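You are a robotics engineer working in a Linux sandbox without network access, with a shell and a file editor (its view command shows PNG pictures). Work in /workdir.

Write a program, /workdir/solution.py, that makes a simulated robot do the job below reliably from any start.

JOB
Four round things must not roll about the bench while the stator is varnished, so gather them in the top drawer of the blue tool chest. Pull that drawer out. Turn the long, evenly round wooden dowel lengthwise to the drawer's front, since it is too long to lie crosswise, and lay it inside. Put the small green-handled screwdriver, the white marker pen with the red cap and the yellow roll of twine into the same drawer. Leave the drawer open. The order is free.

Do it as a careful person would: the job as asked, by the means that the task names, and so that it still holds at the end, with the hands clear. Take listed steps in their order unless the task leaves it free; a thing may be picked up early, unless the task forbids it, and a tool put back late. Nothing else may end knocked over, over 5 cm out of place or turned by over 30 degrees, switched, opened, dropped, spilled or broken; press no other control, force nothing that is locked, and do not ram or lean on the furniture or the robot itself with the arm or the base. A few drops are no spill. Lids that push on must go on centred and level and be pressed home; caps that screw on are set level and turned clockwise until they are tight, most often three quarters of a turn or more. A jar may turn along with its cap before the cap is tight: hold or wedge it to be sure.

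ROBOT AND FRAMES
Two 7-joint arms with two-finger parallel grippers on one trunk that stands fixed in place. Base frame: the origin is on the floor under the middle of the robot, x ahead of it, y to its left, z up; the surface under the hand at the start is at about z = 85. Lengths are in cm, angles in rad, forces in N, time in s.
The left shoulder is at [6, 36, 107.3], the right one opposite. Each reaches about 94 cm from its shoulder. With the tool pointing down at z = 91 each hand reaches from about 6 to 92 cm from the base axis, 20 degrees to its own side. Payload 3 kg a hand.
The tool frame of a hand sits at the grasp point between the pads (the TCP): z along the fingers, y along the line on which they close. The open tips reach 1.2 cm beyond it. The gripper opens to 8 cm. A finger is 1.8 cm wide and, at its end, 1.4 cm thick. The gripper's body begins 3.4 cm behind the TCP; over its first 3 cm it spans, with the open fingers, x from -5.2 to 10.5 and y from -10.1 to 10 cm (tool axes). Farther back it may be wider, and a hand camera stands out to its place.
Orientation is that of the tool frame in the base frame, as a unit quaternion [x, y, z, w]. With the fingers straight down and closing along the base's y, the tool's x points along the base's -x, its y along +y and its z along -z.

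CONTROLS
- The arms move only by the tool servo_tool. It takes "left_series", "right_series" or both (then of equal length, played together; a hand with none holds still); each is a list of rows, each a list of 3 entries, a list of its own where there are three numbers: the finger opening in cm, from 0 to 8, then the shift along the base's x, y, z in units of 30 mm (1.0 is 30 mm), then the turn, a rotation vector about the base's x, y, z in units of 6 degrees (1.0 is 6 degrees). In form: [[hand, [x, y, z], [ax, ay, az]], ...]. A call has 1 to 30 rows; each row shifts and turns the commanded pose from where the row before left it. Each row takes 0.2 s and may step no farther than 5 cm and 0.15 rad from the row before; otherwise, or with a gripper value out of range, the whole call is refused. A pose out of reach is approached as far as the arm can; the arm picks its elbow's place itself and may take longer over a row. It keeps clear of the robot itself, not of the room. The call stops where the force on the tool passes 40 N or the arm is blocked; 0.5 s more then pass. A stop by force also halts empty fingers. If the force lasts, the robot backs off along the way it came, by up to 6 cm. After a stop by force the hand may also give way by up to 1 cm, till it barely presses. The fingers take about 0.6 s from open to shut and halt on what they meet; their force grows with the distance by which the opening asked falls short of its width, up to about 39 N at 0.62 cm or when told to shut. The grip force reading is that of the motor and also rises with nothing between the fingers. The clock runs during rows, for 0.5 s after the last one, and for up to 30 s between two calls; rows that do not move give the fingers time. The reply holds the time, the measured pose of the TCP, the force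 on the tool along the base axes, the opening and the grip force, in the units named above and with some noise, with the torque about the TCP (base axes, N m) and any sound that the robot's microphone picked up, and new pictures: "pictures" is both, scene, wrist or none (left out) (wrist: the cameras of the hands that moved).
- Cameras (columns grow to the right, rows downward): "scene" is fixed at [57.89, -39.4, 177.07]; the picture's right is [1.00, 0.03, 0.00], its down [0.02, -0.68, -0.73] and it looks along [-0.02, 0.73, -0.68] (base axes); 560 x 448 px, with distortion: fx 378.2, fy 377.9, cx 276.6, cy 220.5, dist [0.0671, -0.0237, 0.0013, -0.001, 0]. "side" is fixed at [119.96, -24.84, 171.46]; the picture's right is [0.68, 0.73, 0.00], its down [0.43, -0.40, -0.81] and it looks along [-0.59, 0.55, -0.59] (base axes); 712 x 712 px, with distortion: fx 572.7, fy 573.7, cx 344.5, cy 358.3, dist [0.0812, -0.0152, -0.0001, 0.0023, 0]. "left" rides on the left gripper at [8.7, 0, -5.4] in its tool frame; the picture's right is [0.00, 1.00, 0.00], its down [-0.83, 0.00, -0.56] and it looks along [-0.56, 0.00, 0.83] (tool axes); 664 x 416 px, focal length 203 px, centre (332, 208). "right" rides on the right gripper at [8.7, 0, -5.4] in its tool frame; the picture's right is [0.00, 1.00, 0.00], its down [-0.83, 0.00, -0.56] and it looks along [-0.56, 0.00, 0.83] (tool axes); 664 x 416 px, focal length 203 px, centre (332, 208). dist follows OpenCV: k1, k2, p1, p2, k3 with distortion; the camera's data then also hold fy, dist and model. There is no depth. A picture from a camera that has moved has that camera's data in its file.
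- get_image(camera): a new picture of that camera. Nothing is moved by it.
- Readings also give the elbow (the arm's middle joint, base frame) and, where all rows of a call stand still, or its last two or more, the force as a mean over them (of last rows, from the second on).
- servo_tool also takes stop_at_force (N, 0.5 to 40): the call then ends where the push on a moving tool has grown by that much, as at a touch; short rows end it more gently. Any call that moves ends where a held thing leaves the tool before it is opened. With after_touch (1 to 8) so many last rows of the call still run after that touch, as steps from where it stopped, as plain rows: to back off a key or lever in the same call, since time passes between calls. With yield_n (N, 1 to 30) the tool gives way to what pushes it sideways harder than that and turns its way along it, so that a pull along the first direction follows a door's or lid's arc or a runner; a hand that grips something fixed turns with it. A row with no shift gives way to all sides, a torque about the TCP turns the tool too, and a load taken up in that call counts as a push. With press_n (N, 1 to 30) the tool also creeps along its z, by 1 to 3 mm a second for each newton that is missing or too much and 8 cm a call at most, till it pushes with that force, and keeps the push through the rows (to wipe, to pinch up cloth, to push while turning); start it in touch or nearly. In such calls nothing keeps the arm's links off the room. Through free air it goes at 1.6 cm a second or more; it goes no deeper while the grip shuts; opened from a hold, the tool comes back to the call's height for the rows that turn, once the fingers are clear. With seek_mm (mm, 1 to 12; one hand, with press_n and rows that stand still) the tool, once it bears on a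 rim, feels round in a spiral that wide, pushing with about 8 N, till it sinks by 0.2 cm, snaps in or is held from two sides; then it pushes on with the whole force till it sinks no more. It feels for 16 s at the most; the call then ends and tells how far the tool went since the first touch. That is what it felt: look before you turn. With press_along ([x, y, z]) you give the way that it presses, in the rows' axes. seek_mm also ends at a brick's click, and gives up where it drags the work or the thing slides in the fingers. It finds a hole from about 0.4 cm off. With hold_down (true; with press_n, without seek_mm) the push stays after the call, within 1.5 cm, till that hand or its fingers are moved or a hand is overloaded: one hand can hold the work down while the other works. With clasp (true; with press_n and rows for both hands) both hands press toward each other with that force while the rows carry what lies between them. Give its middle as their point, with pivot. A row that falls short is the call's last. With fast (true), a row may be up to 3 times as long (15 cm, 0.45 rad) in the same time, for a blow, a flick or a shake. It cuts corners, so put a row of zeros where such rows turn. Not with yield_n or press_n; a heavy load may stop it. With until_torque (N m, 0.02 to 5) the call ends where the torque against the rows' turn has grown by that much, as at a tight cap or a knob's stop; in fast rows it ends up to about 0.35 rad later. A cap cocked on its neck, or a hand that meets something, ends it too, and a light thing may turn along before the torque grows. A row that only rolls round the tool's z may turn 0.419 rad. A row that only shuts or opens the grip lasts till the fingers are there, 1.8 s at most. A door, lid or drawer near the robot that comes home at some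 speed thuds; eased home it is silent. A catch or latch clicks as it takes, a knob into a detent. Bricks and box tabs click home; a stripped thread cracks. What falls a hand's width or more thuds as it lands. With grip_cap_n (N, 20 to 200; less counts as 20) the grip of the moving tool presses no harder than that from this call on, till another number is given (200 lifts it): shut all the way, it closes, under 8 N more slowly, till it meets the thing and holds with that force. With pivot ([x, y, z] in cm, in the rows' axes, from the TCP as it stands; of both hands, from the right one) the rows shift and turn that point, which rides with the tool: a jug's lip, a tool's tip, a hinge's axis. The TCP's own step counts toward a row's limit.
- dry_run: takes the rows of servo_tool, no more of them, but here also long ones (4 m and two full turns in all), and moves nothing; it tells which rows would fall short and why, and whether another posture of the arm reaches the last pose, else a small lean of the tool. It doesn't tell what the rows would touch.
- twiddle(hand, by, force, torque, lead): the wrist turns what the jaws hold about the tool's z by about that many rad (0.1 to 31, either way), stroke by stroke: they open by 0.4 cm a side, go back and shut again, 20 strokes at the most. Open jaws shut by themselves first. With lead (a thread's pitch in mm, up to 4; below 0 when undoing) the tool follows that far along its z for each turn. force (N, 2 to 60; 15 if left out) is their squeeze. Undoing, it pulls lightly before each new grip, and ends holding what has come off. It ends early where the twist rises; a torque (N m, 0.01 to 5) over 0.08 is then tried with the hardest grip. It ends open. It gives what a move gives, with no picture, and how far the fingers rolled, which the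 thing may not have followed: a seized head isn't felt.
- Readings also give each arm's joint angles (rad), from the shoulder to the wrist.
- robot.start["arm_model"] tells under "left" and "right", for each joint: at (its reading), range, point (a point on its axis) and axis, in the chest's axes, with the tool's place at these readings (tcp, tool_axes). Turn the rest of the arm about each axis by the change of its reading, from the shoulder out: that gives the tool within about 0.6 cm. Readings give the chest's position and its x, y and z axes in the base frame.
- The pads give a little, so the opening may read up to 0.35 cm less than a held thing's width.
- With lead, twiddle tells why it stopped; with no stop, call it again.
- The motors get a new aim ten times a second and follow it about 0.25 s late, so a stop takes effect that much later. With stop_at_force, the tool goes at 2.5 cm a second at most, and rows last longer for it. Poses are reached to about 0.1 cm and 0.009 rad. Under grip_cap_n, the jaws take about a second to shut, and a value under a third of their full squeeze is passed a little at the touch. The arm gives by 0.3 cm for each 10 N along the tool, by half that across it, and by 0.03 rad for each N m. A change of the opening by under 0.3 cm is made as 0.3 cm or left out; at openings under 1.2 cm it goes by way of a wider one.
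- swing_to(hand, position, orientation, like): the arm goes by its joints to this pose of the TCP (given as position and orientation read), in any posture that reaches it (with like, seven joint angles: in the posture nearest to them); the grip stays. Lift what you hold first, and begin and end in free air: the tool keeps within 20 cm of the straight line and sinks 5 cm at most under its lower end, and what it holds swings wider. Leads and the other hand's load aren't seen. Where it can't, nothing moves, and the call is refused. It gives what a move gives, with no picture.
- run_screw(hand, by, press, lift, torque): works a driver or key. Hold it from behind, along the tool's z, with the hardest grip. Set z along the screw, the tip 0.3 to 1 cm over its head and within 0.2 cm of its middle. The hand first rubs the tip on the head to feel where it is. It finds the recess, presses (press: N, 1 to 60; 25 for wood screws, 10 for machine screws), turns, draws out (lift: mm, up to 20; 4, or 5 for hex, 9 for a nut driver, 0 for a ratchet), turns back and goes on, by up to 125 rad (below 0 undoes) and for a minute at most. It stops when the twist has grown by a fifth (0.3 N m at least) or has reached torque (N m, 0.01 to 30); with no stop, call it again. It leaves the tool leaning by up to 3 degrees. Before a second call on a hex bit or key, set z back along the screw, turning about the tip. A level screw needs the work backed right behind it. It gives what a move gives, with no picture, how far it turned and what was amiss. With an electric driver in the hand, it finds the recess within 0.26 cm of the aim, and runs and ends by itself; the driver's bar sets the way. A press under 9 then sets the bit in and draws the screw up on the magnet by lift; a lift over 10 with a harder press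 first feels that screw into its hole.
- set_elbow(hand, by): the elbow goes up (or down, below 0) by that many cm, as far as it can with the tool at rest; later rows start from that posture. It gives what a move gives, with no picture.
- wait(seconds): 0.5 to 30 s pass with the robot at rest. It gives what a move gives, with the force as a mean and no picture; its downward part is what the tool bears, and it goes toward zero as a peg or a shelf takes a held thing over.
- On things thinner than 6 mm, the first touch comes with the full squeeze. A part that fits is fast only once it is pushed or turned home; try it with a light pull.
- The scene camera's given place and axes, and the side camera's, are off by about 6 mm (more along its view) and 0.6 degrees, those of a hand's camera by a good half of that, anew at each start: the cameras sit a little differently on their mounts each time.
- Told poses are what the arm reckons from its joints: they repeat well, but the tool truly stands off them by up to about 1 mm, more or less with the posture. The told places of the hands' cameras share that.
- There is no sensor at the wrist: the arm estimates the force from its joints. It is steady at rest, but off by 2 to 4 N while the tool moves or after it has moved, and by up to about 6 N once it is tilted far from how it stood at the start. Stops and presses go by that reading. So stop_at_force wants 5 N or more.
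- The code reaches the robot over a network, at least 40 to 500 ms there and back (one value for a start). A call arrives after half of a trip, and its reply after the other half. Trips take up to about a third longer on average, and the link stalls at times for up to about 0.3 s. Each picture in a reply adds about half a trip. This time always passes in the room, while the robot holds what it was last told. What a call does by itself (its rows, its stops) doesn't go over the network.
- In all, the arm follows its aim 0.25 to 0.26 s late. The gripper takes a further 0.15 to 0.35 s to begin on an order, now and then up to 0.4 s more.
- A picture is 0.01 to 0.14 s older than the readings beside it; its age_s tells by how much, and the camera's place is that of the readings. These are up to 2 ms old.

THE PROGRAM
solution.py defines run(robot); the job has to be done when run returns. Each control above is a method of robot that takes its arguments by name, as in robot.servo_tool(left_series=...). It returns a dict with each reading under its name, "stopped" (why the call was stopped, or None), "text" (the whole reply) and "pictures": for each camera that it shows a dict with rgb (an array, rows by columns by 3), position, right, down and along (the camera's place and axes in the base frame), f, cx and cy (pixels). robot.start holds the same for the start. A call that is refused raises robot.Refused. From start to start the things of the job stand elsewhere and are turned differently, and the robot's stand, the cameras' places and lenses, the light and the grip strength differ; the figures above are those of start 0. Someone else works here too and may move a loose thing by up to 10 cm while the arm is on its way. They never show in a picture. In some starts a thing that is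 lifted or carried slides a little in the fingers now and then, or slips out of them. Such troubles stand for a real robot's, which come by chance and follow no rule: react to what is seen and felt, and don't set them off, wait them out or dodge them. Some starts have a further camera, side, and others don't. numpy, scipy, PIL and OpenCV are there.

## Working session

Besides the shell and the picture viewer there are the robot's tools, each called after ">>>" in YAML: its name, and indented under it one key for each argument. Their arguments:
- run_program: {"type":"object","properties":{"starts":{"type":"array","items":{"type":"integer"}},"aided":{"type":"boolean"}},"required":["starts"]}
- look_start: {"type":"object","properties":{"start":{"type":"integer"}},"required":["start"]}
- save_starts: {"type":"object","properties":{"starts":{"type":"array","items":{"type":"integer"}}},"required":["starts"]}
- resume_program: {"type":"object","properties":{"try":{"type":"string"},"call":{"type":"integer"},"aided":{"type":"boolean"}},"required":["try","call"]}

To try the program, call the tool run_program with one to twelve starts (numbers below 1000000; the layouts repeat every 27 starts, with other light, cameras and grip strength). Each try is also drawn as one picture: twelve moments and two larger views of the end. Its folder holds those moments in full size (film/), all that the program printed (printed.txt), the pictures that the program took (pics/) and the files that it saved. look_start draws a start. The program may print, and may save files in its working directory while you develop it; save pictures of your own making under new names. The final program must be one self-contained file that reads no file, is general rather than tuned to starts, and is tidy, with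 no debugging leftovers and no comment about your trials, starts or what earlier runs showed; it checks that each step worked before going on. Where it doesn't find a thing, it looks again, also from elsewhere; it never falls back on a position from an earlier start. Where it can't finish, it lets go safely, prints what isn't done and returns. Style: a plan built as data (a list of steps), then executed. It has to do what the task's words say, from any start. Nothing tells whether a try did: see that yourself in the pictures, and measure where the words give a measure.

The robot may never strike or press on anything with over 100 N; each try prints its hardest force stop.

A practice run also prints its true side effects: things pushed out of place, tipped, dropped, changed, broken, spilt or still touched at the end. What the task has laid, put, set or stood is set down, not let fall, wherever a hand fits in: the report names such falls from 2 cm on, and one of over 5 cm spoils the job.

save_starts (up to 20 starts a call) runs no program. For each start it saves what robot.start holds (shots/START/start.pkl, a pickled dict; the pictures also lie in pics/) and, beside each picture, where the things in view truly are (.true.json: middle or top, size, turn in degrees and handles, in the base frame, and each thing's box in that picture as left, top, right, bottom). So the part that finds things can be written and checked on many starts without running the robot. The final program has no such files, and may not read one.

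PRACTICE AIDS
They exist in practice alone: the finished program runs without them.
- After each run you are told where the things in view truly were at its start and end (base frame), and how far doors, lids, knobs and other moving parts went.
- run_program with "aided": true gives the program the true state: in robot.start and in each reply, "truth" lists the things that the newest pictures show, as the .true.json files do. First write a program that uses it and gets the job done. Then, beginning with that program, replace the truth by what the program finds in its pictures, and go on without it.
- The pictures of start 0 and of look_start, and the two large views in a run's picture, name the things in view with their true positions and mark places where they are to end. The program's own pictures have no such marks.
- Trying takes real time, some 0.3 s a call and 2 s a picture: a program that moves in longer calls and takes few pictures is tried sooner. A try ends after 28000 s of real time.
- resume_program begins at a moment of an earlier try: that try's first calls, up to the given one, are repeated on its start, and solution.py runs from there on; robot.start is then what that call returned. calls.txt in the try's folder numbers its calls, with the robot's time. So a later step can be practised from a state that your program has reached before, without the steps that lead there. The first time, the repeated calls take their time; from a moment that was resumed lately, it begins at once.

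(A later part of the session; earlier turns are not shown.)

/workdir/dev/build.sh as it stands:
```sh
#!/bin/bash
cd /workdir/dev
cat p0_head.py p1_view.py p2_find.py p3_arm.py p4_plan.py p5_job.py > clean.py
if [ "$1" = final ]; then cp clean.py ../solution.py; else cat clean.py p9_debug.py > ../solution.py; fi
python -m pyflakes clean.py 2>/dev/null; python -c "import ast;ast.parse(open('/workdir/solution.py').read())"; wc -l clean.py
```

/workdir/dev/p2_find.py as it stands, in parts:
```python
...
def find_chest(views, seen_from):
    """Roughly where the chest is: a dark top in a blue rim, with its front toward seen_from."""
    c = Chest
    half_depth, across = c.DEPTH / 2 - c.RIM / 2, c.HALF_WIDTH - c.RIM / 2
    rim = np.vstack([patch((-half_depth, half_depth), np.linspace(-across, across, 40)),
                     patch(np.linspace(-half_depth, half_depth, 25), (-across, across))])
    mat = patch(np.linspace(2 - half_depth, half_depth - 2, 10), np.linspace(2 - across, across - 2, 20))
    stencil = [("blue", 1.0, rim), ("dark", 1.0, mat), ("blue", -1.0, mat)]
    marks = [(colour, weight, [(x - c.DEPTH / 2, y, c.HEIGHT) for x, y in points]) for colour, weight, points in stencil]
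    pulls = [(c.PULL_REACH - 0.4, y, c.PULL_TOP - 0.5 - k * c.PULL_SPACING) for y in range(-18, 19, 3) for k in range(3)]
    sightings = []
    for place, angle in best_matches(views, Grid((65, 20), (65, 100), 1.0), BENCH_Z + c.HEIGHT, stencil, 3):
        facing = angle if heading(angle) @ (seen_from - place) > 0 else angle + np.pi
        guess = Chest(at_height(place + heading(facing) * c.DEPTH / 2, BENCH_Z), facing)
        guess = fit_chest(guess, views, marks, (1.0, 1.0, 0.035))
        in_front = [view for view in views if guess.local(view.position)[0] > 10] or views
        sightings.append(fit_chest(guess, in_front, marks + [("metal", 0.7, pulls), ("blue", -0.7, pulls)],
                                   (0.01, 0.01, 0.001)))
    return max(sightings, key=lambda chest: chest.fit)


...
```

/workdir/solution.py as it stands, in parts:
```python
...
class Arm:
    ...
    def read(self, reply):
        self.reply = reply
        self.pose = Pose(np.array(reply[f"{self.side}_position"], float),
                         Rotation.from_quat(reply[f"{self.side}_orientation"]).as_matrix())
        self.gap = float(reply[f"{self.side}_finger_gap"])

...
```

>>> run_program:
  starts: [3004,3012,3018,3021,3015,2999,3001,3002,3010,3011,3014,2997]
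  aided: true

```text
start 3004: the program ran to its end; ended at 477 s after 182 calls; force stops 0; side effects: none; picture: runs/013_start3004/film.png
truly, at the start (base frame, cm): top tool chest drawer middle [69.9, 68.2, 108.0], slid to 0.0 (shut 0.0, open 17.5); wooden dowel middle [58.3, 31.5, 86.3], turned 58.0 degrees; small screwdriver middle [54.1, 9.4, 86.1], turned 92.0 degrees; marker pen middle [38.4, 13.7, 85.9], turned 109.0 degrees; lacing twine roll middle [61.9, 26.9, 87.7], turned -116.0 degrees
truly, at the end (base frame, cm): top tool chest drawer middle [60.8, 53.3, 108.0], slid to 17.5 (shut 0.0, open 17.5); wooden dowel middle [66.0, 50.8, 108.3], turned -32.0 degrees; top tool chest drawer inside top [63.7, 58.1, 107.0], turned -31.0 degrees; small screwdriver middle [49.3, 66.8, 108.0], turned 59.0 degrees; marker pen middle [52.1, 62.6, 107.9], turned -121.0 degrees; lacing twine roll middle [58.8, 61.9, 109.7], turned -30.0 degrees
truly, parts that move: top tool chest drawer slides from 0 (shut) to 175 (open) mm: 0 at the start, 0 to 175 on the way, 175 at the end; second tool chest drawer slides from 0 (shut) to 175 (open) mm: 0 at the start, 0 to 0 on the way, 0 at the end; third tool chest drawer slides from 0 (shut) to 175 (open) mm: 0 at the start, 0 to 0 on the way, 0 at the end; diagonal pliers handle turns from 0 (shut) to 32 (open) degrees: 0 at the start, 0 to 0 on the way, 0 at the end; varnish brush bristles turns from -40 (shut) to 40 (open) degrees: 0.1 at the start, 0.1 to 0.1 on the way, 0.1 at the end; bottom tool chest drawer slides from 0 (shut) to 175 (open) mm: 0 at the start, 0 to 0 on the way, 0 at the end; black steel box lid turns from 0 (shut) to 110 (open) degrees: -0 at the start, -0 to -0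 on the way, -0 at the end

start 3012: the program ran to its end; ended at 503 s after 183 calls; force stops 0; side effects: none; picture: runs/013_start3012/film.png
truly, at the start (base frame, cm): top tool chest drawer middle [74.8, 68.2, 108.0], slid to 0.0 (shut 0.0, open 17.5); wooden dowel middle [63.2, 31.5, 86.3], turned 58.0 degrees; small screwdriver middle [51.7, 10.0, 86.1], turned 60.0 degrees; marker pen middle [42.2, 28.1, 85.9], turned 36.0 degrees; lacing twine roll middle [66.9, 26.9, 87.7], turned -116.0 degrees; varnish tin middle [49.9, -4.3, 91.5], turned -90.0 degrees
truly, at the end (base frame, cm): top tool chest drawer middle [65.8, 53.3, 108.0], slid to 17.5 (shut 0.0, open 17.5); wooden dowel middle [71.3, 50.3, 108.3], turned -31.0 degrees; top tool chest drawer inside top [68.7, 58.1, 107.0], turned -31.0 degrees; small screwdriver middle [54.5, 66.5, 108.0], turned 59.0 degrees; marker pen middle [57.3, 62.2, 107.9], turned -121.0 degrees; lacing twine roll middle [64.7, 61.3, 109.7], turned -31.0 degrees
truly, parts that move: top tool chest drawer slides from 0 (shut) to 175 (open) mm: 0 at the start, 0 to 175 on the way, 175 at the end; second tool chest drawer slides from 0 (shut) to 175 (open) mm: 0 at the start, 0 to 0 on the way, 0 at the end; varnish brush bristles turns from -40 (shut) to 40 (open) degrees: 0.1 at the start, 0.1 to 0.1 on the way, 0.1 at the end; diagonal pliers handle turns from 0 (shut) to 32 (open) degrees: 0 at the start, 0 to 0 on the way, 0 at the end; third tool chest drawer slides from 0 (shut) to 175 (open) mm: 0 at the start, 0 to 0 on the way, 0 at the end; bottom tool chest drawer slides from 0 (shut) to 175 (open) mm: 0 at the start, 0 to 0 on the way, 0 at the end; black steel box lid turns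 from 0 (shut) to 110 (open) degrees: -0 at the start, -0 to -0 on the way, -0 at the end

start 3018: the program ran to its end; ended at 537 s after 197 calls; force stops 0; side effects: none; picture: runs/013_start3018/film.png
truly, at the start (base frame, cm): top tool chest drawer middle [84.9, 58.2, 108.0], slid to 0.0 (shut 0.0, open 17.5); wooden dowel middle [73.2, 21.5, 86.3], turned 58.0 degrees; small screwdriver middle [58.7, -3.3, 86.1], turned 154.0 degrees; marker pen middle [56.7, 10.8, 85.9], turned 75.0 degrees; lacing twine roll middle [76.9, 16.9, 87.7], turned -116.0 degrees
truly, at the end (base frame, cm): top tool chest drawer middle [75.8, 43.2, 108.0], slid to 17.5 (shut 0.0, open 17.5); wooden dowel middle [78.5, 42.1, 108.3], turned -32.0 degrees; top tool chest drawer inside top [78.7, 48.1, 107.0], turned -31.0 degrees; small screwdriver middle [64.8, 56.5, 108.0], turned 58.0 degrees; marker pen middle [67.7, 52.3, 107.9], turned -121.0 degrees; lacing twine roll middle [74.4, 51.8, 109.7], turned -31.0 degrees
truly, parts that move: top tool chest drawer slides from 0 (shut) to 175 (open) mm: 0 at the start, 0 to 175 on the way, 175 at the end; second tool chest drawer slides from 0 (shut) to 175 (open) mm: 0 at the start, 0 to 0 on the way, 0 at the end; third tool chest drawer slides from 0 (shut) to 175 (open) mm: 0 at the start, 0 to 0 on the way, 0 at the end; bottom tool chest drawer slides from 0 (shut) to 175 (open) mm: 0 at the start, 0 to 0 on the way, 0 at the end; diagonal pliers handle turns from 0 (shut) to 32 (open) degrees: 0 at the start, 0 to 0 on the way, 0 at the end; black steel box lid turns from 0 (shut) to 110 (open) degrees: -0 at the start, -0 to -0 on the way, -0 at the end
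Trouble: the fingers missed the marker pen

start 3021: the program ran to its end; ended at 483 s after 176 calls; force stops 0; side effects: none; picture: runs/013_start3021/film.png
truly, at the start (base frame, cm): top tool chest drawer middle [84.9, 58.2, 108.0], slid to 0.0 (shut 0.0, open 17.5); wooden dowel middle [73.2, 21.5, 86.3], turned 58.0 degrees; small screwdriver middle [47.5, -20.4, 86.1], turned 96.0 degrees; marker pen middle [52.2, 5.9, 85.9], turned -24.0 degrees; lacing twine roll middle [76.9, 16.9, 87.7], turned -116.0 degrees
truly, at the end (base frame, cm): top tool chest drawer middle [75.8, 43.2, 108.0], slid to 17.5 (shut 0.0, open 17.5); wooden dowel middle [78.2, 42.5, 108.3], turned -31.0 degrees; top tool chest drawer inside top [78.7, 48.1, 107.0], turned -31.0 degrees; small screwdriver middle [65.1, 56.5, 108.0], turned 59.0 degrees; marker pen middle [67.7, 52.3, 107.9], turned -121.0 degrees; lacing twine roll middle [74.7, 51.8, 109.7], turned -31.0 degrees
truly, parts that move: top tool chest drawer slides from 0 (shut) to 175 (open) mm: 0 at the start, 0 to 175 on the way, 175 at the end; second tool chest drawer slides from 0 (shut) to 175 (open) mm: 0 at the start, 0 to 0 on the way, 0 at the end; third tool chest drawer slides from 0 (shut) to 175 (open) mm: 0 at the start, 0 to 0 on the way, 0 at the end; bottom tool chest drawer slides from 0 (shut) to 175 (open) mm: 0 at the start, 0 to 0 on the way, 0 at the end; varnish brush bristles turns from -40 (shut) to 40 (open) degrees: 0.1 at the start, 0.1 to 0.1 on the way, 0.1 at the end; diagonal pliers handle turns from 0 (shut) to 32 (open) degrees: 0 at the start, 0 to 0 on the way, 0 at the end; black steel box lid turns from 0 (shut) to 110 (open) degrees: -0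 at the start, -0 to -0 on the way, -0 at the end

start 3015: the program ran to its end; ended at 451 s after 162 calls; force stops 0; side effects: none; picture: runs/013_start3015/film.png
truly, at the start (base frame, cm): top tool chest drawer middle [69.8, 73.2, 108.0], slid to 0.0 (shut 0.0, open 17.5); wooden dowel middle [58.2, 36.5, 86.3], turned 58.0 degrees; small screwdriver middle [48.1, 13.8, 86.1], turned 176.0 degrees; marker pen middle [36.6, 32.5, 85.9], turned -170.0 degrees; lacing twine roll middle [61.9, 31.9, 87.7], turned -116.0 degrees
truly, at the end (base frame, cm): top tool chest drawer middle [60.8, 58.3, 108.0], slid to 17.5 (shut 0.0, open 17.5); wooden dowel middle [66.6, 55.4, 108.3], turned -31.0 degrees; top tool chest drawer inside top [63.7, 63.1, 107.0], turned -31.0 degrees; small screwdriver middle [49.2, 72.1, 108.0], turned 59.0 degrees; marker pen middle [52.7, 67.5, 107.9], turned 59.0 degrees; lacing twine roll middle [59.6, 66.5, 109.7], turned -31.0 degrees
truly, parts that move: top tool chest drawer slides from 0 (shut) to 175 (open) mm: 0 at the start, 0 to 175 on the way, 175 at the end; second tool chest drawer slides from 0 (shut) to 175 (open) mm: 0 at the start, 0 to 0 on the way, 0 at the end; diagonal pliers handle turns from 0 (shut) to 32 (open) degrees: 0 at the start, 0 to 0 on the way, 0 at the end; varnish brush bristles turns from -40 (shut) to 40 (open) degrees: 0.1 at the start, 0.1 to 0.1 on the way, 0.1 at the end; third tool chest drawer slides from 0 (shut) to 175 (open) mm: 0 at the start, 0 to 0 on the way, 0 at the end; bottom tool chest drawer slides from 0 (shut) to 175 (open) mm: 0 at the start, 0 to 0 on the way, 0 at the end; black steel box lid turns from 0 (shut) to 110 (open) degrees: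 -0 at the start, -0 to -0 on the way, -0 at the end

start 2999: the program ran to its end; ended at 433 s after 172 calls; force stops 0; side effects: none; picture: runs/013_start2999/film.png
truly, at the start (base frame, cm): top tool chest drawer middle [74.8, 68.2, 108.0], slid to 0.0 (shut 0.0, open 17.5); wooden dowel middle [63.2, 31.5, 86.3], turned 58.0 degrees; small screwdriver middle [46.7, 11.7, 86.1], turned 30.0 degrees; marker pen middle [45.0, 30.1, 85.9], turned 180.0 degrees; lacing twine roll middle [66.9, 26.9, 87.7], turned -116.0 degrees; varnish tin middle [49.9, -4.3, 91.5], turned -90.0 degrees
truly, at the end (base frame, cm): top tool chest drawer middle [65.8, 53.3, 108.0], slid to 17.5 (shut 0.0, open 17.5); wooden dowel middle [70.8, 50.8, 108.3], turned 149.0 degrees; top tool chest drawer inside top [68.7, 58.1, 107.0], turned -31.0 degrees; small screwdriver middle [54.5, 66.9, 108.0], turned 59.0 degrees; marker pen middle [57.0, 62.4, 107.9], turned -121.0 degrees; lacing twine roll middle [64.5, 61.7, 109.7], turned -31.0 degrees
truly, parts that move: top tool chest drawer slides from 0 (shut) to 175 (open) mm: 0 at the start, 0 to 175 on the way, 175 at the end; second tool chest drawer slides from 0 (shut) to 175 (open) mm: 0 at the start, 0 to 0 on the way, 0 at the end; diagonal pliers handle turns from 0 (shut) to 32 (open) degrees: 0 at the start, 0 to 0 on the way, 0 at the end; third tool chest drawer slides from 0 (shut) to 175 (open) mm: 0 at the start, 0 to 0 on the way, 0 at the end; bottom tool chest drawer slides from 0 (shut) to 175 (open) mm: 0 at the start, 0 to 0 on the way, 0 at the end; black steel box lid turns from 0 (shut) to 110 (open) degrees: -0 at the start, -0 to -0 on the way, -0 at the end

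start 3001: the program ran to its end; ended at 458 s after 173 calls; force stops 0; side effects: none; picture: runs/013_start3001/film.png
truly, at the start (base frame, cm): top tool chest drawer middle [74.9, 73.2, 108.0], slid to 0.0 (shut 0.0, open 17.5); wooden dowel middle [63.3, 36.5, 86.3], turned 58.0 degrees; small screwdriver middle [49.2, 14.8, 86.1], turned 49.0 degrees; marker pen middle [42.1, 34.2, 85.9], turned 68.0 degrees; lacing twine roll middle [66.9, 31.9, 87.7], turned -116.0 degrees; varnish tin middle [49.9, 0.6, 91.5], turned -90.0 degrees
truly, at the end (base frame, cm): top tool chest drawer middle [65.8, 58.3, 108.0], slid to 17.5 (shut 0.0, open 17.5); wooden dowel middle [71.3, 55.7, 108.3], turned -31.0 degrees; top tool chest drawer inside top [68.7, 63.1, 107.0], turned -31.0 degrees; small screwdriver middle [54.5, 72.0, 108.0], turned 59.0 degrees; marker pen middle [57.2, 67.5, 107.9], turned -121.0 degrees; lacing twine roll middle [64.6, 66.6, 109.7], turned -31.0 degrees
truly, parts that move: top tool chest drawer slides from 0 (shut) to 175 (open) mm: 0 at the start, 0 to 175 on the way, 175 at the end; varnish brush bristles turns from -40 (shut) to 40 (open) degrees: 0.1 at the start, 0.1 to 0.1 on the way, 0.1 at the end; diagonal pliers handle turns from 0 (shut) to 32 (open) degrees: 0 at the start, 0 to 0 on the way, 0 at the end; second tool chest drawer slides from 0 (shut) to 175 (open) mm: 0 at the start, 0 to 0 on the way, 0 at the end; third tool chest drawer slides from 0 (shut) to 175 (open) mm: 0 at the start, 0 to 0 on the way, 0 at the end; bottom tool chest drawer slides from 0 (shut) to 175 (open) mm: 0 at the start, 0 to 0 on the way, 0 at the end; black steel box lid turns from 0 (shut) to 110 (open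) degrees: -0 at the start, -0 to -0 on the way, -0 at the end

start 3002: the program ran to its end; ended at 420 s after 172 calls; force stops 0; side effects: none; picture: runs/013_start3002/film.png
truly, at the start (base frame, cm): top tool chest drawer middle [69.8, 68.2, 108.0], slid to 0.0 (shut 0.0, open 17.5); wooden dowel middle [58.2, 31.5, 86.3], turned 58.0 degrees; small screwdriver middle [52.2, 7.3, 86.1], turned 0.0 degrees; marker pen middle [40.4, 16.1, 85.9], turned -160.0 degrees; lacing twine roll middle [61.9, 26.9, 87.7], turned -116.0 degrees
truly, at the end (base frame, cm): top tool chest drawer middle [60.8, 53.3, 108.0], slid to 17.5 (shut 0.0, open 17.5); wooden dowel middle [66.5, 50.5, 108.3], turned -31.0 degrees; top tool chest drawer inside top [63.7, 58.1, 107.0], turned -31.0 degrees; small screwdriver middle [49.4, 66.7, 108.0], turned 59.0 degrees; marker pen middle [52.2, 62.5, 107.9], turned -121.0 degrees; lacing twine roll middle [59.7, 61.5, 109.7], turned -31.0 degrees
truly, parts that move: top tool chest drawer slides from 0 (shut) to 175 (open) mm: 0 at the start, 0 to 175 on the way, 175 at the end; second tool chest drawer slides from 0 (shut) to 175 (open) mm: 0 at the start, 0 to 0 on the way, 0 at the end; third tool chest drawer slides from 0 (shut) to 175 (open) mm: 0 at the start, 0 to 0 on the way, 0 at the end; diagonal pliers handle turns from 0 (shut) to 32 (open) degrees: 0 at the start, 0 to 0 on the way, 0 at the end; varnish brush bristles turns from -40 (shut) to 40 (open) degrees: 0.1 at the start, 0.1 to 0.1 on the way, 0.1 at the end; bottom tool chest drawer slides from 0 (shut) to 175 (open) mm: 0 at the start, 0 to 0 on the way, 0 at the end; black steel box lid turns from 0 (shut) to 110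 (open) degrees: -0 at the start, -0 to -0 on the way, -0 at the end

start 3010: the program ran to its end; ended at 401 s after 172 calls; force stops 0; side effects: none; picture: runs/013_start3010/film.png
truly, at the start (base frame, cm): top tool chest drawer middle [69.8, 73.2, 108.0], slid to 0.0 (shut 0.0, open 17.5); wooden dowel middle [58.2, 36.5, 86.3], turned 58.0 degrees; small screwdriver middle [39.7, 17.8, 86.1], turned -45.0 degrees; marker pen middle [34.0, 34.0, 85.9], turned -102.0 degrees; lacing twine roll middle [61.9, 31.9, 87.7], turned -116.0 degrees; varnish tin middle [44.9, 0.7, 91.5], turned -90.0 degrees
truly, at the end (base frame, cm): top tool chest drawer middle [60.8, 58.3, 108.0], slid to 17.5 (shut 0.0, open 17.5); wooden dowel middle [66.4, 55.4, 108.3], turned -32.0 degrees; top tool chest drawer inside top [63.7, 63.1, 107.0], turned -31.0 degrees; small screwdriver middle [49.5, 72.0, 108.0], turned 59.0 degrees; marker pen middle [52.2, 67.6, 107.9], turned -122.0 degrees; lacing twine roll middle [59.5, 66.6, 109.7], turned -31.0 degrees
truly, parts that move: top tool chest drawer slides from 0 (shut) to 175 (open) mm: 0 at the start, 0 to 175 on the way, 175 at the end; second tool chest drawer slides from 0 (shut) to 175 (open) mm: 0 at the start, 0 to 0 on the way, 0 at the end; diagonal pliers handle turns from 0 (shut) to 32 (open) degrees: 0 at the start, 0 to 0 on the way, 0 at the end; varnish brush bristles turns from -40 (shut) to 40 (open) degrees: 0.1 at the start, 0.1 to 0.1 on the way, 0.1 at the end; third tool chest drawer slides from 0 (shut) to 175 (open) mm: 0 at the start, 0 to 0 on the way, 0 at the end; bottom tool chest drawer slides from 0 (shut) to 175 (open) mm: 0 at the start, 0 to 0 on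 the way, 0 at the end; black steel box lid turns from 0 (shut) to 110 (open) degrees: -0 at the start, -0 to -0 on the way, -0 at the end

start 3011: the program ran to its end; ended at 418 s after 174 calls; force stops 0; side effects: none; picture: runs/013_start3011/film.png
truly, at the start (base frame, cm): top tool chest drawer middle [79.9, 63.2, 108.0], slid to 0.0 (shut 0.0, open 17.5); wooden dowel middle [68.3, 26.5, 86.3], turned 58.0 degrees; small screwdriver middle [52.7, 1.2, 86.1], turned -175.0 degrees; marker pen middle [49.1, 16.3, 85.9], turned 173.0 degrees; lacing twine roll middle [71.9, 21.9, 87.7], turned -116.0 degrees
truly, at the end (base frame, cm): top tool chest drawer middle [70.8, 48.2, 108.0], slid to 17.5 (shut 0.0, open 17.5); wooden dowel middle [75.4, 46.3, 108.3], turned -31.0 degrees; top tool chest drawer inside top [73.7, 53.1, 107.0], turned -31.0 degrees; small screwdriver middle [59.4, 61.9, 108.0], turned 59.0 degrees; marker pen middle [62.2, 57.6, 107.9], turned -121.0 degrees; lacing twine roll middle [69.5, 56.7, 109.7], turned -32.0 degrees
truly, parts that move: top tool chest drawer slides from 0 (shut) to 175 (open) mm: 0 at the start, 0 to 175 on the way, 175 at the end; diagonal pliers handle turns from 0 (shut) to 32 (open) degrees: 0 at the start, 0 to 0 on the way, 0 at the end; second tool chest drawer slides from 0 (shut) to 175 (open) mm: 0 at the start, 0 to 0 on the way, 0 at the end; third tool chest drawer slides from 0 (shut) to 175 (open) mm: 0 at the start, 0 to 0 on the way, 0 at the end; bottom tool chest drawer slides from 0 (shut) to 175 (open) mm: 0 at the start, 0 to 0 on the way, 0 at the end; black steel box lid turns from 0 (shut) to 110 (open) degrees: -0 at the start, -0 to -0 on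 the way, -0 at the end

start 3014: the program ran to its end; ended at 470 s after 181 calls; force stops 0; side effects: none; picture: runs/013_start3014/film.png
truly, at the start (base frame, cm): top tool chest drawer middle [74.8, 68.2, 108.0], slid to 0.0 (shut 0.0, open 17.5); wooden dowel middle [63.2, 31.5, 86.3], turned 58.0 degrees; small screwdriver middle [55.3, 7.8, 86.1], turned 22.0 degrees; marker pen middle [48.1, 23.8, 85.9], turned -120.0 degrees; lacing twine roll middle [66.9, 26.9, 87.7], turned -116.0 degrees
truly, at the end (base frame, cm): top tool chest drawer middle [65.8, 53.3, 108.0], slid to 17.5 (shut 0.0, open 17.5); wooden dowel middle [71.2, 50.5, 108.3], turned -31.0 degrees; top tool chest drawer inside top [68.7, 58.1, 107.0], turned -31.0 degrees; small screwdriver middle [54.5, 66.8, 108.0], turned 59.0 degrees; marker pen middle [57.3, 62.6, 107.9], turned -122.0 degrees; lacing twine roll middle [64.5, 61.5, 109.7], turned -30.0 degrees
truly, parts that move: top tool chest drawer slides from 0 (shut) to 175 (open) mm: 0 at the start, 0 to 175 on the way, 175 at the end; second tool chest drawer slides from 0 (shut) to 175 (open) mm: 0 at the start, 0 to 0 on the way, 0 at the end; varnish brush bristles turns from -40 (shut) to 40 (open) degrees: 0.1 at the start, 0.1 to 0.1 on the way, 0.1 at the end; diagonal pliers handle turns from 0 (shut) to 32 (open) degrees: 0 at the start, 0 to 0 on the way, 0 at the end; third tool chest drawer slides from 0 (shut) to 175 (open) mm: 0 at the start, 0 to 0 on the way, 0 at the end; bottom tool chest drawer slides from 0 (shut) to 175 (open) mm: 0 at the start, 0 to 0 on the way, 0 at the end; black steel box lid turns from 0 (shut) to 110 (open) degrees: -0 at the start, -0 to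 -0 on the way, -0 at the end
Trouble: the marker pen is no longer where it was seen

start 2997: the program ran to its end; ended at 368 s after 161 calls; force stops 0; side effects: none; picture: runs/013_start2997/film.png
truly, at the start (base frame, cm): top tool chest drawer middle [74.9, 68.2, 108.0], slid to 0.0 (shut 0.0, open 17.5); wooden dowel middle [63.3, 31.5, 86.3], turned 58.0 degrees; small screwdriver middle [55.9, 2.7, 86.1], turned -179.0 degrees; marker pen middle [41.4, 26.7, 85.9], turned -136.0 degrees; lacing twine roll middle [66.9, 26.9, 87.7], turned -116.0 degrees; varnish tin middle [49.9, -4.4, 91.5], turned -90.0 degrees
truly, at the end (base frame, cm): top tool chest drawer middle [65.8, 53.3, 108.0], slid to 17.5 (shut 0.0, open 17.5); wooden dowel middle [71.1, 50.4, 108.3], turned 149.0 degrees; top tool chest drawer inside top [68.7, 58.1, 107.0], turned -31.0 degrees; small screwdriver middle [54.8, 66.6, 108.0], turned 59.0 degrees; marker pen middle [57.7, 62.0, 107.9], turned -121.0 degrees; lacing twine roll middle [65.1, 61.3, 109.7], turned -31.0 degrees
truly, parts that move: top tool chest drawer slides from 0 (shut) to 175 (open) mm: 0 at the start, 0 to 175 on the way, 175 at the end; second tool chest drawer slides from 0 (shut) to 175 (open) mm: 0 at the start, 0 to 0 on the way, 0 at the end; varnish brush bristles turns from -40 (shut) to 40 (open) degrees: 0.1 at the start, 0.1 to 0.1 on the way, 0.1 at the end; diagonal pliers handle turns from 0 (shut) to 32 (open) degrees: 0 at the start, 0 to 0 on the way, 0 at the end; third tool chest drawer slides from 0 (shut) to 175 (open) mm: 0 at the start, 0 to 0 on the way, 0 at the end; bottom tool chest drawer slides from 0 (shut) to 175 (open) mm: 0 at the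 start, 0 to 0 on the way, 0 at the end; black steel box lid turns from 0 (shut) to 110 (open) degrees: -0 at the start, -0 to -0 on the way, -0 at the end
```

```bash
cd /workdir/runs; grep -n -B22 -A25 '^! pick' 013_start3018/log.txt | cut -c1-230 | head -80; echo ==========; grep -n -B8 -A12 '^! hover' 013_start3014/log.txt | cut -c1-230
```

```text
177-< find_thing marker [ 60.    48.78 107.93] yaw51 f0.20 err(37.5 6.6 22.0 -24) [0.6s]
178-< find_thing roll o [ 93.14  29.91 109.75] yaw94 f0.20 err(8.9 18.8 22.0 -60) [0.4s]
179-< find_thing wooden [ 65.9   66.4  108.38] yaw-7 f0.00 err(34.2 30.0 22.1 -65) [0.5s]
180-> stow ()
181-> pick (marker pen)
182-> sight (marker pen)
183-> sight_near (marker pen)
184-  #106 t277 n11  p[ 52.77  12.64 119.97][49.37 -3.7  34.97] F[-0.  0. -1.] gap7.96/0 q[ 0.3 -0.1  0.1  1.9  0.   1.4 -0. ] e[ 10.  34. 140.] 
185-  #107 pic k27
186-< find_thing marker [56.52 10.86 85.93] yaw75 f0.83 err(0.0 0.2 0.0 -0) [0.5s]
187-  place cost 0.18 at [  7.86 -11.6   22.93] ang -180 n4 [0.1s]
188-  place cost 0.18 at [  7.86 -11.6   22.93] ang 0 n4 [0.1s]
189-< grasp Grasp(t0.3 way1 p0 r0 k0 play3.0 run7) [0.2s]
190-> hover (marker [56.52 10.86 85.93] yaw75 f0.83 err(0.0 0.2 0.0 -0))
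191-  #108 t281 n10  p[ 56.63  11.1  119.97][48.68  0.4  34.97] F[-1.  2. -0.] gap4.75/0 q[ 0.4  0.   0.1  1.7  0.   1.4 -1.4] e[ 14.  32. 139.] 
192-  #109 set_elbow t282 [56.63, 11.1, 119.97] gap 4.75 [ 0.4  0.   0.1  1.7  0.   1.4 -1.4] [ 14.  32. 139.] 
193-  #110 t294 n27 {'stop_': 12} p[56.63 11.16 93.32][48.62  0.37  8.32] F[-0. -1.  2.] gap4.75/0 q[ 0.3  0.2  0.1  2.2 -0.   0.8 -1.4] e[ 20.  30. 136.] 
194-  #111 pic k28
195-< refine ['refine_lying', 'hover'] marker [56.6  10.95 85.93] yaw74 f0.81 err(0.1 0.1 0.0 -1) moved 0.18 
196-  #112 t298 n18 {'stop_': 7} p[56.69 11.04 86.5 ][48.7   0.48  1.5 ] F[-0. -1.  2.] gap4.75/0 q[ 0.3  0.4  0.1  2.2 -0.1  0.6 -1.3] e[ 24.  29. 134.] 
197-  #113 t300 n3  p[56.67 11.03 86.5 ][48.72  0.47  1.5 ] F[ 1. -1.  1.] gap0.00/30 q[ 0.4  0.4  0.1  2.2 -0.1  0.6 -1.3] e[ 23.  29. 134.] 
198-  #114 t302 n3  p[56.67 11.03 86.5 ][48.72  0.47  1.5 ] F[ 1. -1.  1.] gap4.82/0 q[ 0.4  0.4  0.1  2.2 -0.1  0.6 -1.3] e[ 23.  29. 134.] 
199:! pick: the fingers missed the marker pen
200-! stow: the fingers missed the marker pen
201-> recover ()
202-  #115 wait t304 [56.67, 11.03, 86.5] gap 4.82 [ 0.4  0.4  0.1  2.2 -0.1  0.6 -1.3] [ 23.  29. 134.] 
203-> leave ()
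204-  #116 t306 n4  p[56.6  11.2  93.36][48.61  0.32  8.36] F[1. 0. 0.] gap4.82/0 q[ 0.3  0.2  0.1  2.2 -0.   0.8 -1.4] e[ 20.  30. 136.] 
205-  #117 t308 n9  p[ 56.75  11.08 110.02][48.63  0.52 25.02] F[-1.  0. -1.] gap4.82/0 q[ 0.3  0.   0.1  2.  -0.   1.2 -1.4] e[ 14.  32. 139.] 
206-  #118 t310 n5  p[ 56.69  11.13 120.01][48.62  0.44 35.01] F[ 0.  1. -2.] gap4.82/0 q[ 0.3  0.   0.1  1.7  0.   1.4 -1.4] e[ 14.  32. 139.] 
207-> stow ()
208-> pick (marker pen)
209-> sight (marker pen)
210-> sight_near (marker pen)
211-  #119 t313 n10  p[ 52.9   12.67 119.98][49.28 -3.6  34.98] F[ 1.  0. -1.] gap7.99/0 q[ 0.3 -0.1  0.2  1.9  0.   1.4 -0. ] e[ 10.  34. 140.] 
212-  #120 pic k29
213-  TRUE moved marker pen [56.7 10.8 85.9] -> [51.   9.4 86. ] 86.0
214-< find_thing marker [50.81  9.47 85.93] yaw86 f0.83 err(0.1 0.2 -0.1 -0) [0.5s]
215-  place cost 0.18 at [  7.86 -11.6   22.93] ang 0 n4 [0.1s]
216-< grasp Grasp(t0.3 way1 p0 r0 k0 play3.0 run7) [0.1s]
217-> hover (marker [50.81  9.47 85.93] yaw86 f0.83 err(0.1 0.2 -0.1 -0))
218-  #121 t316 n9  p[ 50.87   9.79 120.  ][52.79 -3.83 35.  ] F[-0.  2. -0.] gap4.79/0 q[ 0.4 -0.1  0.2  1.9  0.   1.4 -1.1] e[  9.  33. 140.] 
219-  #122 set_elbow t318 [50.87, 9.78, 120.01] gap 4.79 [ 0.4 -0.1  0.2  1.9  0.   1.4 -1.1] [  9.  33. 140.] 
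220-  #123 t329 n28 {'stop_': 12} p[50.89  9.74 93.27][52.82 -3.79  8.27] F[1. 0. 1.] gap4.79/0 q[ 0.4  0.1  0.2  2.3 -0.   0.7 -1.1] e[ 17.  31. 138.] 
221-  #124 pic k30
222-< refine ['refine_lying', 'hover'] marker [50.87  9.51 85.93] yaw86 f0.76 err(0.1 0.1 -0.1 -0) moved 0.07 
223-  #125 t334 n18 {'stop_': 7} p[50.91  9.81 86.55][52.75 -3.81  1.55] F[-1.  1.  1.] gap4.79/0 q[ 0.4  0.3  0.1  2.3 -0.   0.5 -1.1] e[ 20.  29. 136.] 
224-  #126 t335 n3  p[50.91  9.82 86.53][52.75 -3.82  1.53] F[-1.  1.  1.] gap1.58/41 q[ 0.4  0.3  0.1  2.3 -0.   0.5 -1.1] e[ 20.  29. 136.] 
==========
167-< grasp Grasp(t0.3 way1 p0 r0 k0 play3.0 run7) [0.2s]
168-> hover (marker [48.21 23.76 85.93] yaw-120 f0.82 err(-0.0 0.1 0.0 -0))
169-  #98 t243 n10  p[ 47.99  23.47 119.92][45.89  0.77 34.92] F[-1. -1. -1.] gap4.76/0 q[-0.  -0.4  0.3  2.1  0.1  1.4  1.2] e[  1.  34. 140.] 
170-  #99 set_elbow t244 [47.98, 23.5, 119.91] gap 4.76 [-0.  -0.4  0.3  2.1  0.1  1.4  1.2] [  1.  34. 140.] 
171-  #100 t256 n27 {'stop_': 12} p[48.12 23.43 93.48][45.86  0.9   8.48] F[ 1. -0. -1.] gap4.76/0 q[-0.1 -0.1  0.4  2.6  0.1  0.7  1.3] e[ 11.  33. 139.] 
172-  #101 pic k27
173-  TRUE moved marker pen [48.1 23.8 85.9] -> [40.4 21.7 85.9] -119.0
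174-< refine ['refine_lying', 'hover'] marker [47.64 25.39 85.93] yaw-109 f0.31 err(-6.7 4.5 0.0 10) moved 2.86 
175:! hover: the marker pen is no longer where it was seen
176-! pick: the marker pen is no longer where it was seen
177-! stow: the marker pen is no longer where it was seen
178-> recover ()
179-  #102 wait t258 [48.11, 23.43, 93.48] gap 4.76 [-0.1 -0.1  0.4  2.6  0.1  0.7  1.3] [ 11.  33. 139.] 
180-> leave ()
181-  #103 t261 n9  p[ 48.04  23.59 109.96][45.76  0.75 24.96] F[-3. -2. -1.] gap4.76/0 q[-0.  -0.4  0.3  2.4  0.1  1.1  1.2] e[  2.  33. 140.] 
182-  #104 t263 n6  p[ 47.98  23.57 119.94][45.81  0.71 34.94] F[ 0. -3. -3.] gap4.76/0 q[-0.  -0.4  0.3  2.1  0.1  1.4  1.2] e[  1.  34. 140.] 
183-> stow ()
184-> pick (marker pen)
185-> sight (marker pen)
186-> sight_near (marker pen)
187-  #105 t266 n10  p[ 44.4   24.83 120.04][46.59 -3.   35.04] F[ 1. -1. -0.] gap7.95/0 q[ 0.2 -0.5  0.1  2.2  0.   1.4 -0. ] e[ -2.  37. 139.] 
```

```bash
cd /workdir/dev && ./build.sh final; python -m pyflakes ../solution.py; python -m pycodestyle --max-line-length=120 ../solution.py 2>&1 | head; awk 'length>120{print FILENAME": "FNR": "length}' ../solution.py; grep -n -i -E 'open\(|truth|debug|trial|pickle|imwrite|print\(' ../solution.py; python - <<'E'
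import ast,re,collections
src=open('/workdir/solution.py').read()
t=ast.parse(src)
names=[]
for n in ast.walk(t):
    if isinstance(n,(ast.FunctionDef,ast.ClassDef)): names.append(n.name)
    if isinstance(n,ast.Assign):
        for tg in n.targets:
            for x in ast.walk(tg):
                if isinstance(x,ast.Name): names.append(x.id)
                if isinstance(x,ast.Attribute): names.append(x.attr)
    if isinstance(n,(ast.Import,ast.ImportFrom)):
        for a in n.names: names.append(a.asname or a.name)
words=collections.Counter(re.findall(r'\w+',src))
print([n for n in set(names) if words[n]<2])
# unused args
for n in ast.walk(t):
    if isinstance(n,ast.FunctionDef):
        used={x.id for x in ast.walk(n) if isinstance(x,ast.Name)}
        for a in n.args.args:
            if a.arg not in used and a.arg!='self': print('unused arg',n.name,a.arg)
        st={x.id for x in ast.walk(n) if isinstance(x,ast.Name) and isinstance(x.ctx,ast.Store)}
        ld={x.id for x in ast.walk(n) if isinstance(x,ast.Name) and isinstance(x.ctx,ast.Load)}
        if st-ld-{'_'}: print('unused var',n.name,st-ld-{'_'})
E
grep -n -B3 -A2 '^# -----' ../solution.py | head -80
```

```text
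1505 clean.py
python3.13: No module named pycodestyle
../solution.py: 758: 121
../solution.py: 759: 121
1491:        print(f"Trouble: {trouble}")
1505:            print(f"Not done: {step.goal}")
['bincount']
unused var best_matches {'score'}
27-    """A step did not work out."""
28-
29-
30:# ---------------------------------------------------------------- geometry
31-
32-def unit(v):
--
116-    return np.sqrt(sum(np.maximum(d, 0) ** 2 for d in beyond)) + np.minimum(np.max(beyond, axis=0), 0)
117-
118-
119:# ---------------------------------------------------------------- the hand's shape, in tool axes
120-
121-FINGERTIP = 1.2
--
147-    return np.vstack([box_points(box, 0.7) for box in finger_boxes(gap)])
148-
149-
150:# ---------------------------------------------------------------- pictures
151-
152-# Hue (degrees), chroma and log brightness of a colour, each as the limits (none, full, full, none).
--
428-        index = np.column_stack([self.grid.index(points), (points[:, 2] - BENCH_Z) / cell - 0.5])
429-        return ndimage.map_coordinates(self.field, index.T, order=1, mode="nearest")
430-
431:# ---------------------------------------------------------------- finding things
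432-
433-def climb(score, steps, rounds=5):
--
798-
799-
800-
801:# ---------------------------------------------------------------- moving
802-
803-class Arm:
--
919-        return self.look()
920-
921-
922:# ---------------------------------------------------------------- choosing grasps and places
923-
924-LEAST_CLEARANCE = 0.35
--
1205-        raise Trouble(f"there is no free place to put the {kind.name} down")
1206-
1207-
1208:# ---------------------------------------------------------------- the job
1209-
1210-# Where the hand stands to survey the bench (x, y), and which way its camera looks (degrees).
--
1457-        arm.move(arm.pose.backed(4), arm.pose.backed(4).at_height(CARRY_Z + 5), step=2.0)
1458-
1459-
1460:# ---------------------------------------------------------------- the plan
1461-
1462-@dataclass(frozen=True)
python3.13: No module named pyflakes
```

```bash
cd /workdir/dev && python - <<'E'
import re
s=open('p2_find.py').read()
old='''    marks = [(colour, weight, [(x - c.DEPTH / 2, y, c.HEIGHT) for x, y in points]) for colour, weight, points in stencil]
    pulls = [(c.PULL_REACH - 0.4, y, c.PULL_TOP - 0.5 - k * c.PULL_SPACING) for y in range(-18, 19, 3) for k in range(3)]
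'''
new='''    marks = [(colour, weight, [(x - c.DEPTH / 2, y, c.HEIGHT) for x, y in points])
             for colour, weight, points in stencil]
    pulls = [(c.PULL_REACH - 0.4, y, c.PULL_TOP - 0.5 - k * c.PULL_SPACING)
             for y in range(-18, 19, 3) for k in range(3)]
'''
assert old in s
s=s.replace(old,new)
open('p2_find.py','w').write(s)
for f in ['p1_view.py','p2_find.py','p3_arm.py','p4_plan.py','p5_job.py']:
    t=open(f).read().strip('\n')
    open(f,'w').write('\n\n'+t+'\n')
t=open('p0_head.py').read().rstrip('\n'); open('p0_head.py','w').write(t+'\n')
E
./build.sh final; awk 'length>120{print FILENAME": "FNR": "length}' ../solution.py; python - <<'E'
s=open('/workdir/solution.py').read()
import re
print(len(re.findall(r'\n\n\n\n',s)), [m.start() for m in re.finditer(r'[^\n]\n\n# ------',s)], len(re.findall(r' +\n',s)))
E
grep -n '#' ../solution.py | grep -v -- '-----'; md5sum ../solution.py; cp ../solution.py /workdir/dev/final_v1.py
```

```text
1507 clean.py
0 [] 0
152:# Hue (degrees), chroma and log brightness of a colour, each as the limits (none, full, full, none).
1212:# Where the hand stands to survey the bench (x, y), and which way its camera looks (degrees).
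1243:    # ---- looking
1314:    # ---- acting
1365:        # From so near, the picture shows its sides better than its ends.
1436:    # ---- after trouble
aa186e954b637e757b97302c30ad66fe  ../solution.py
```

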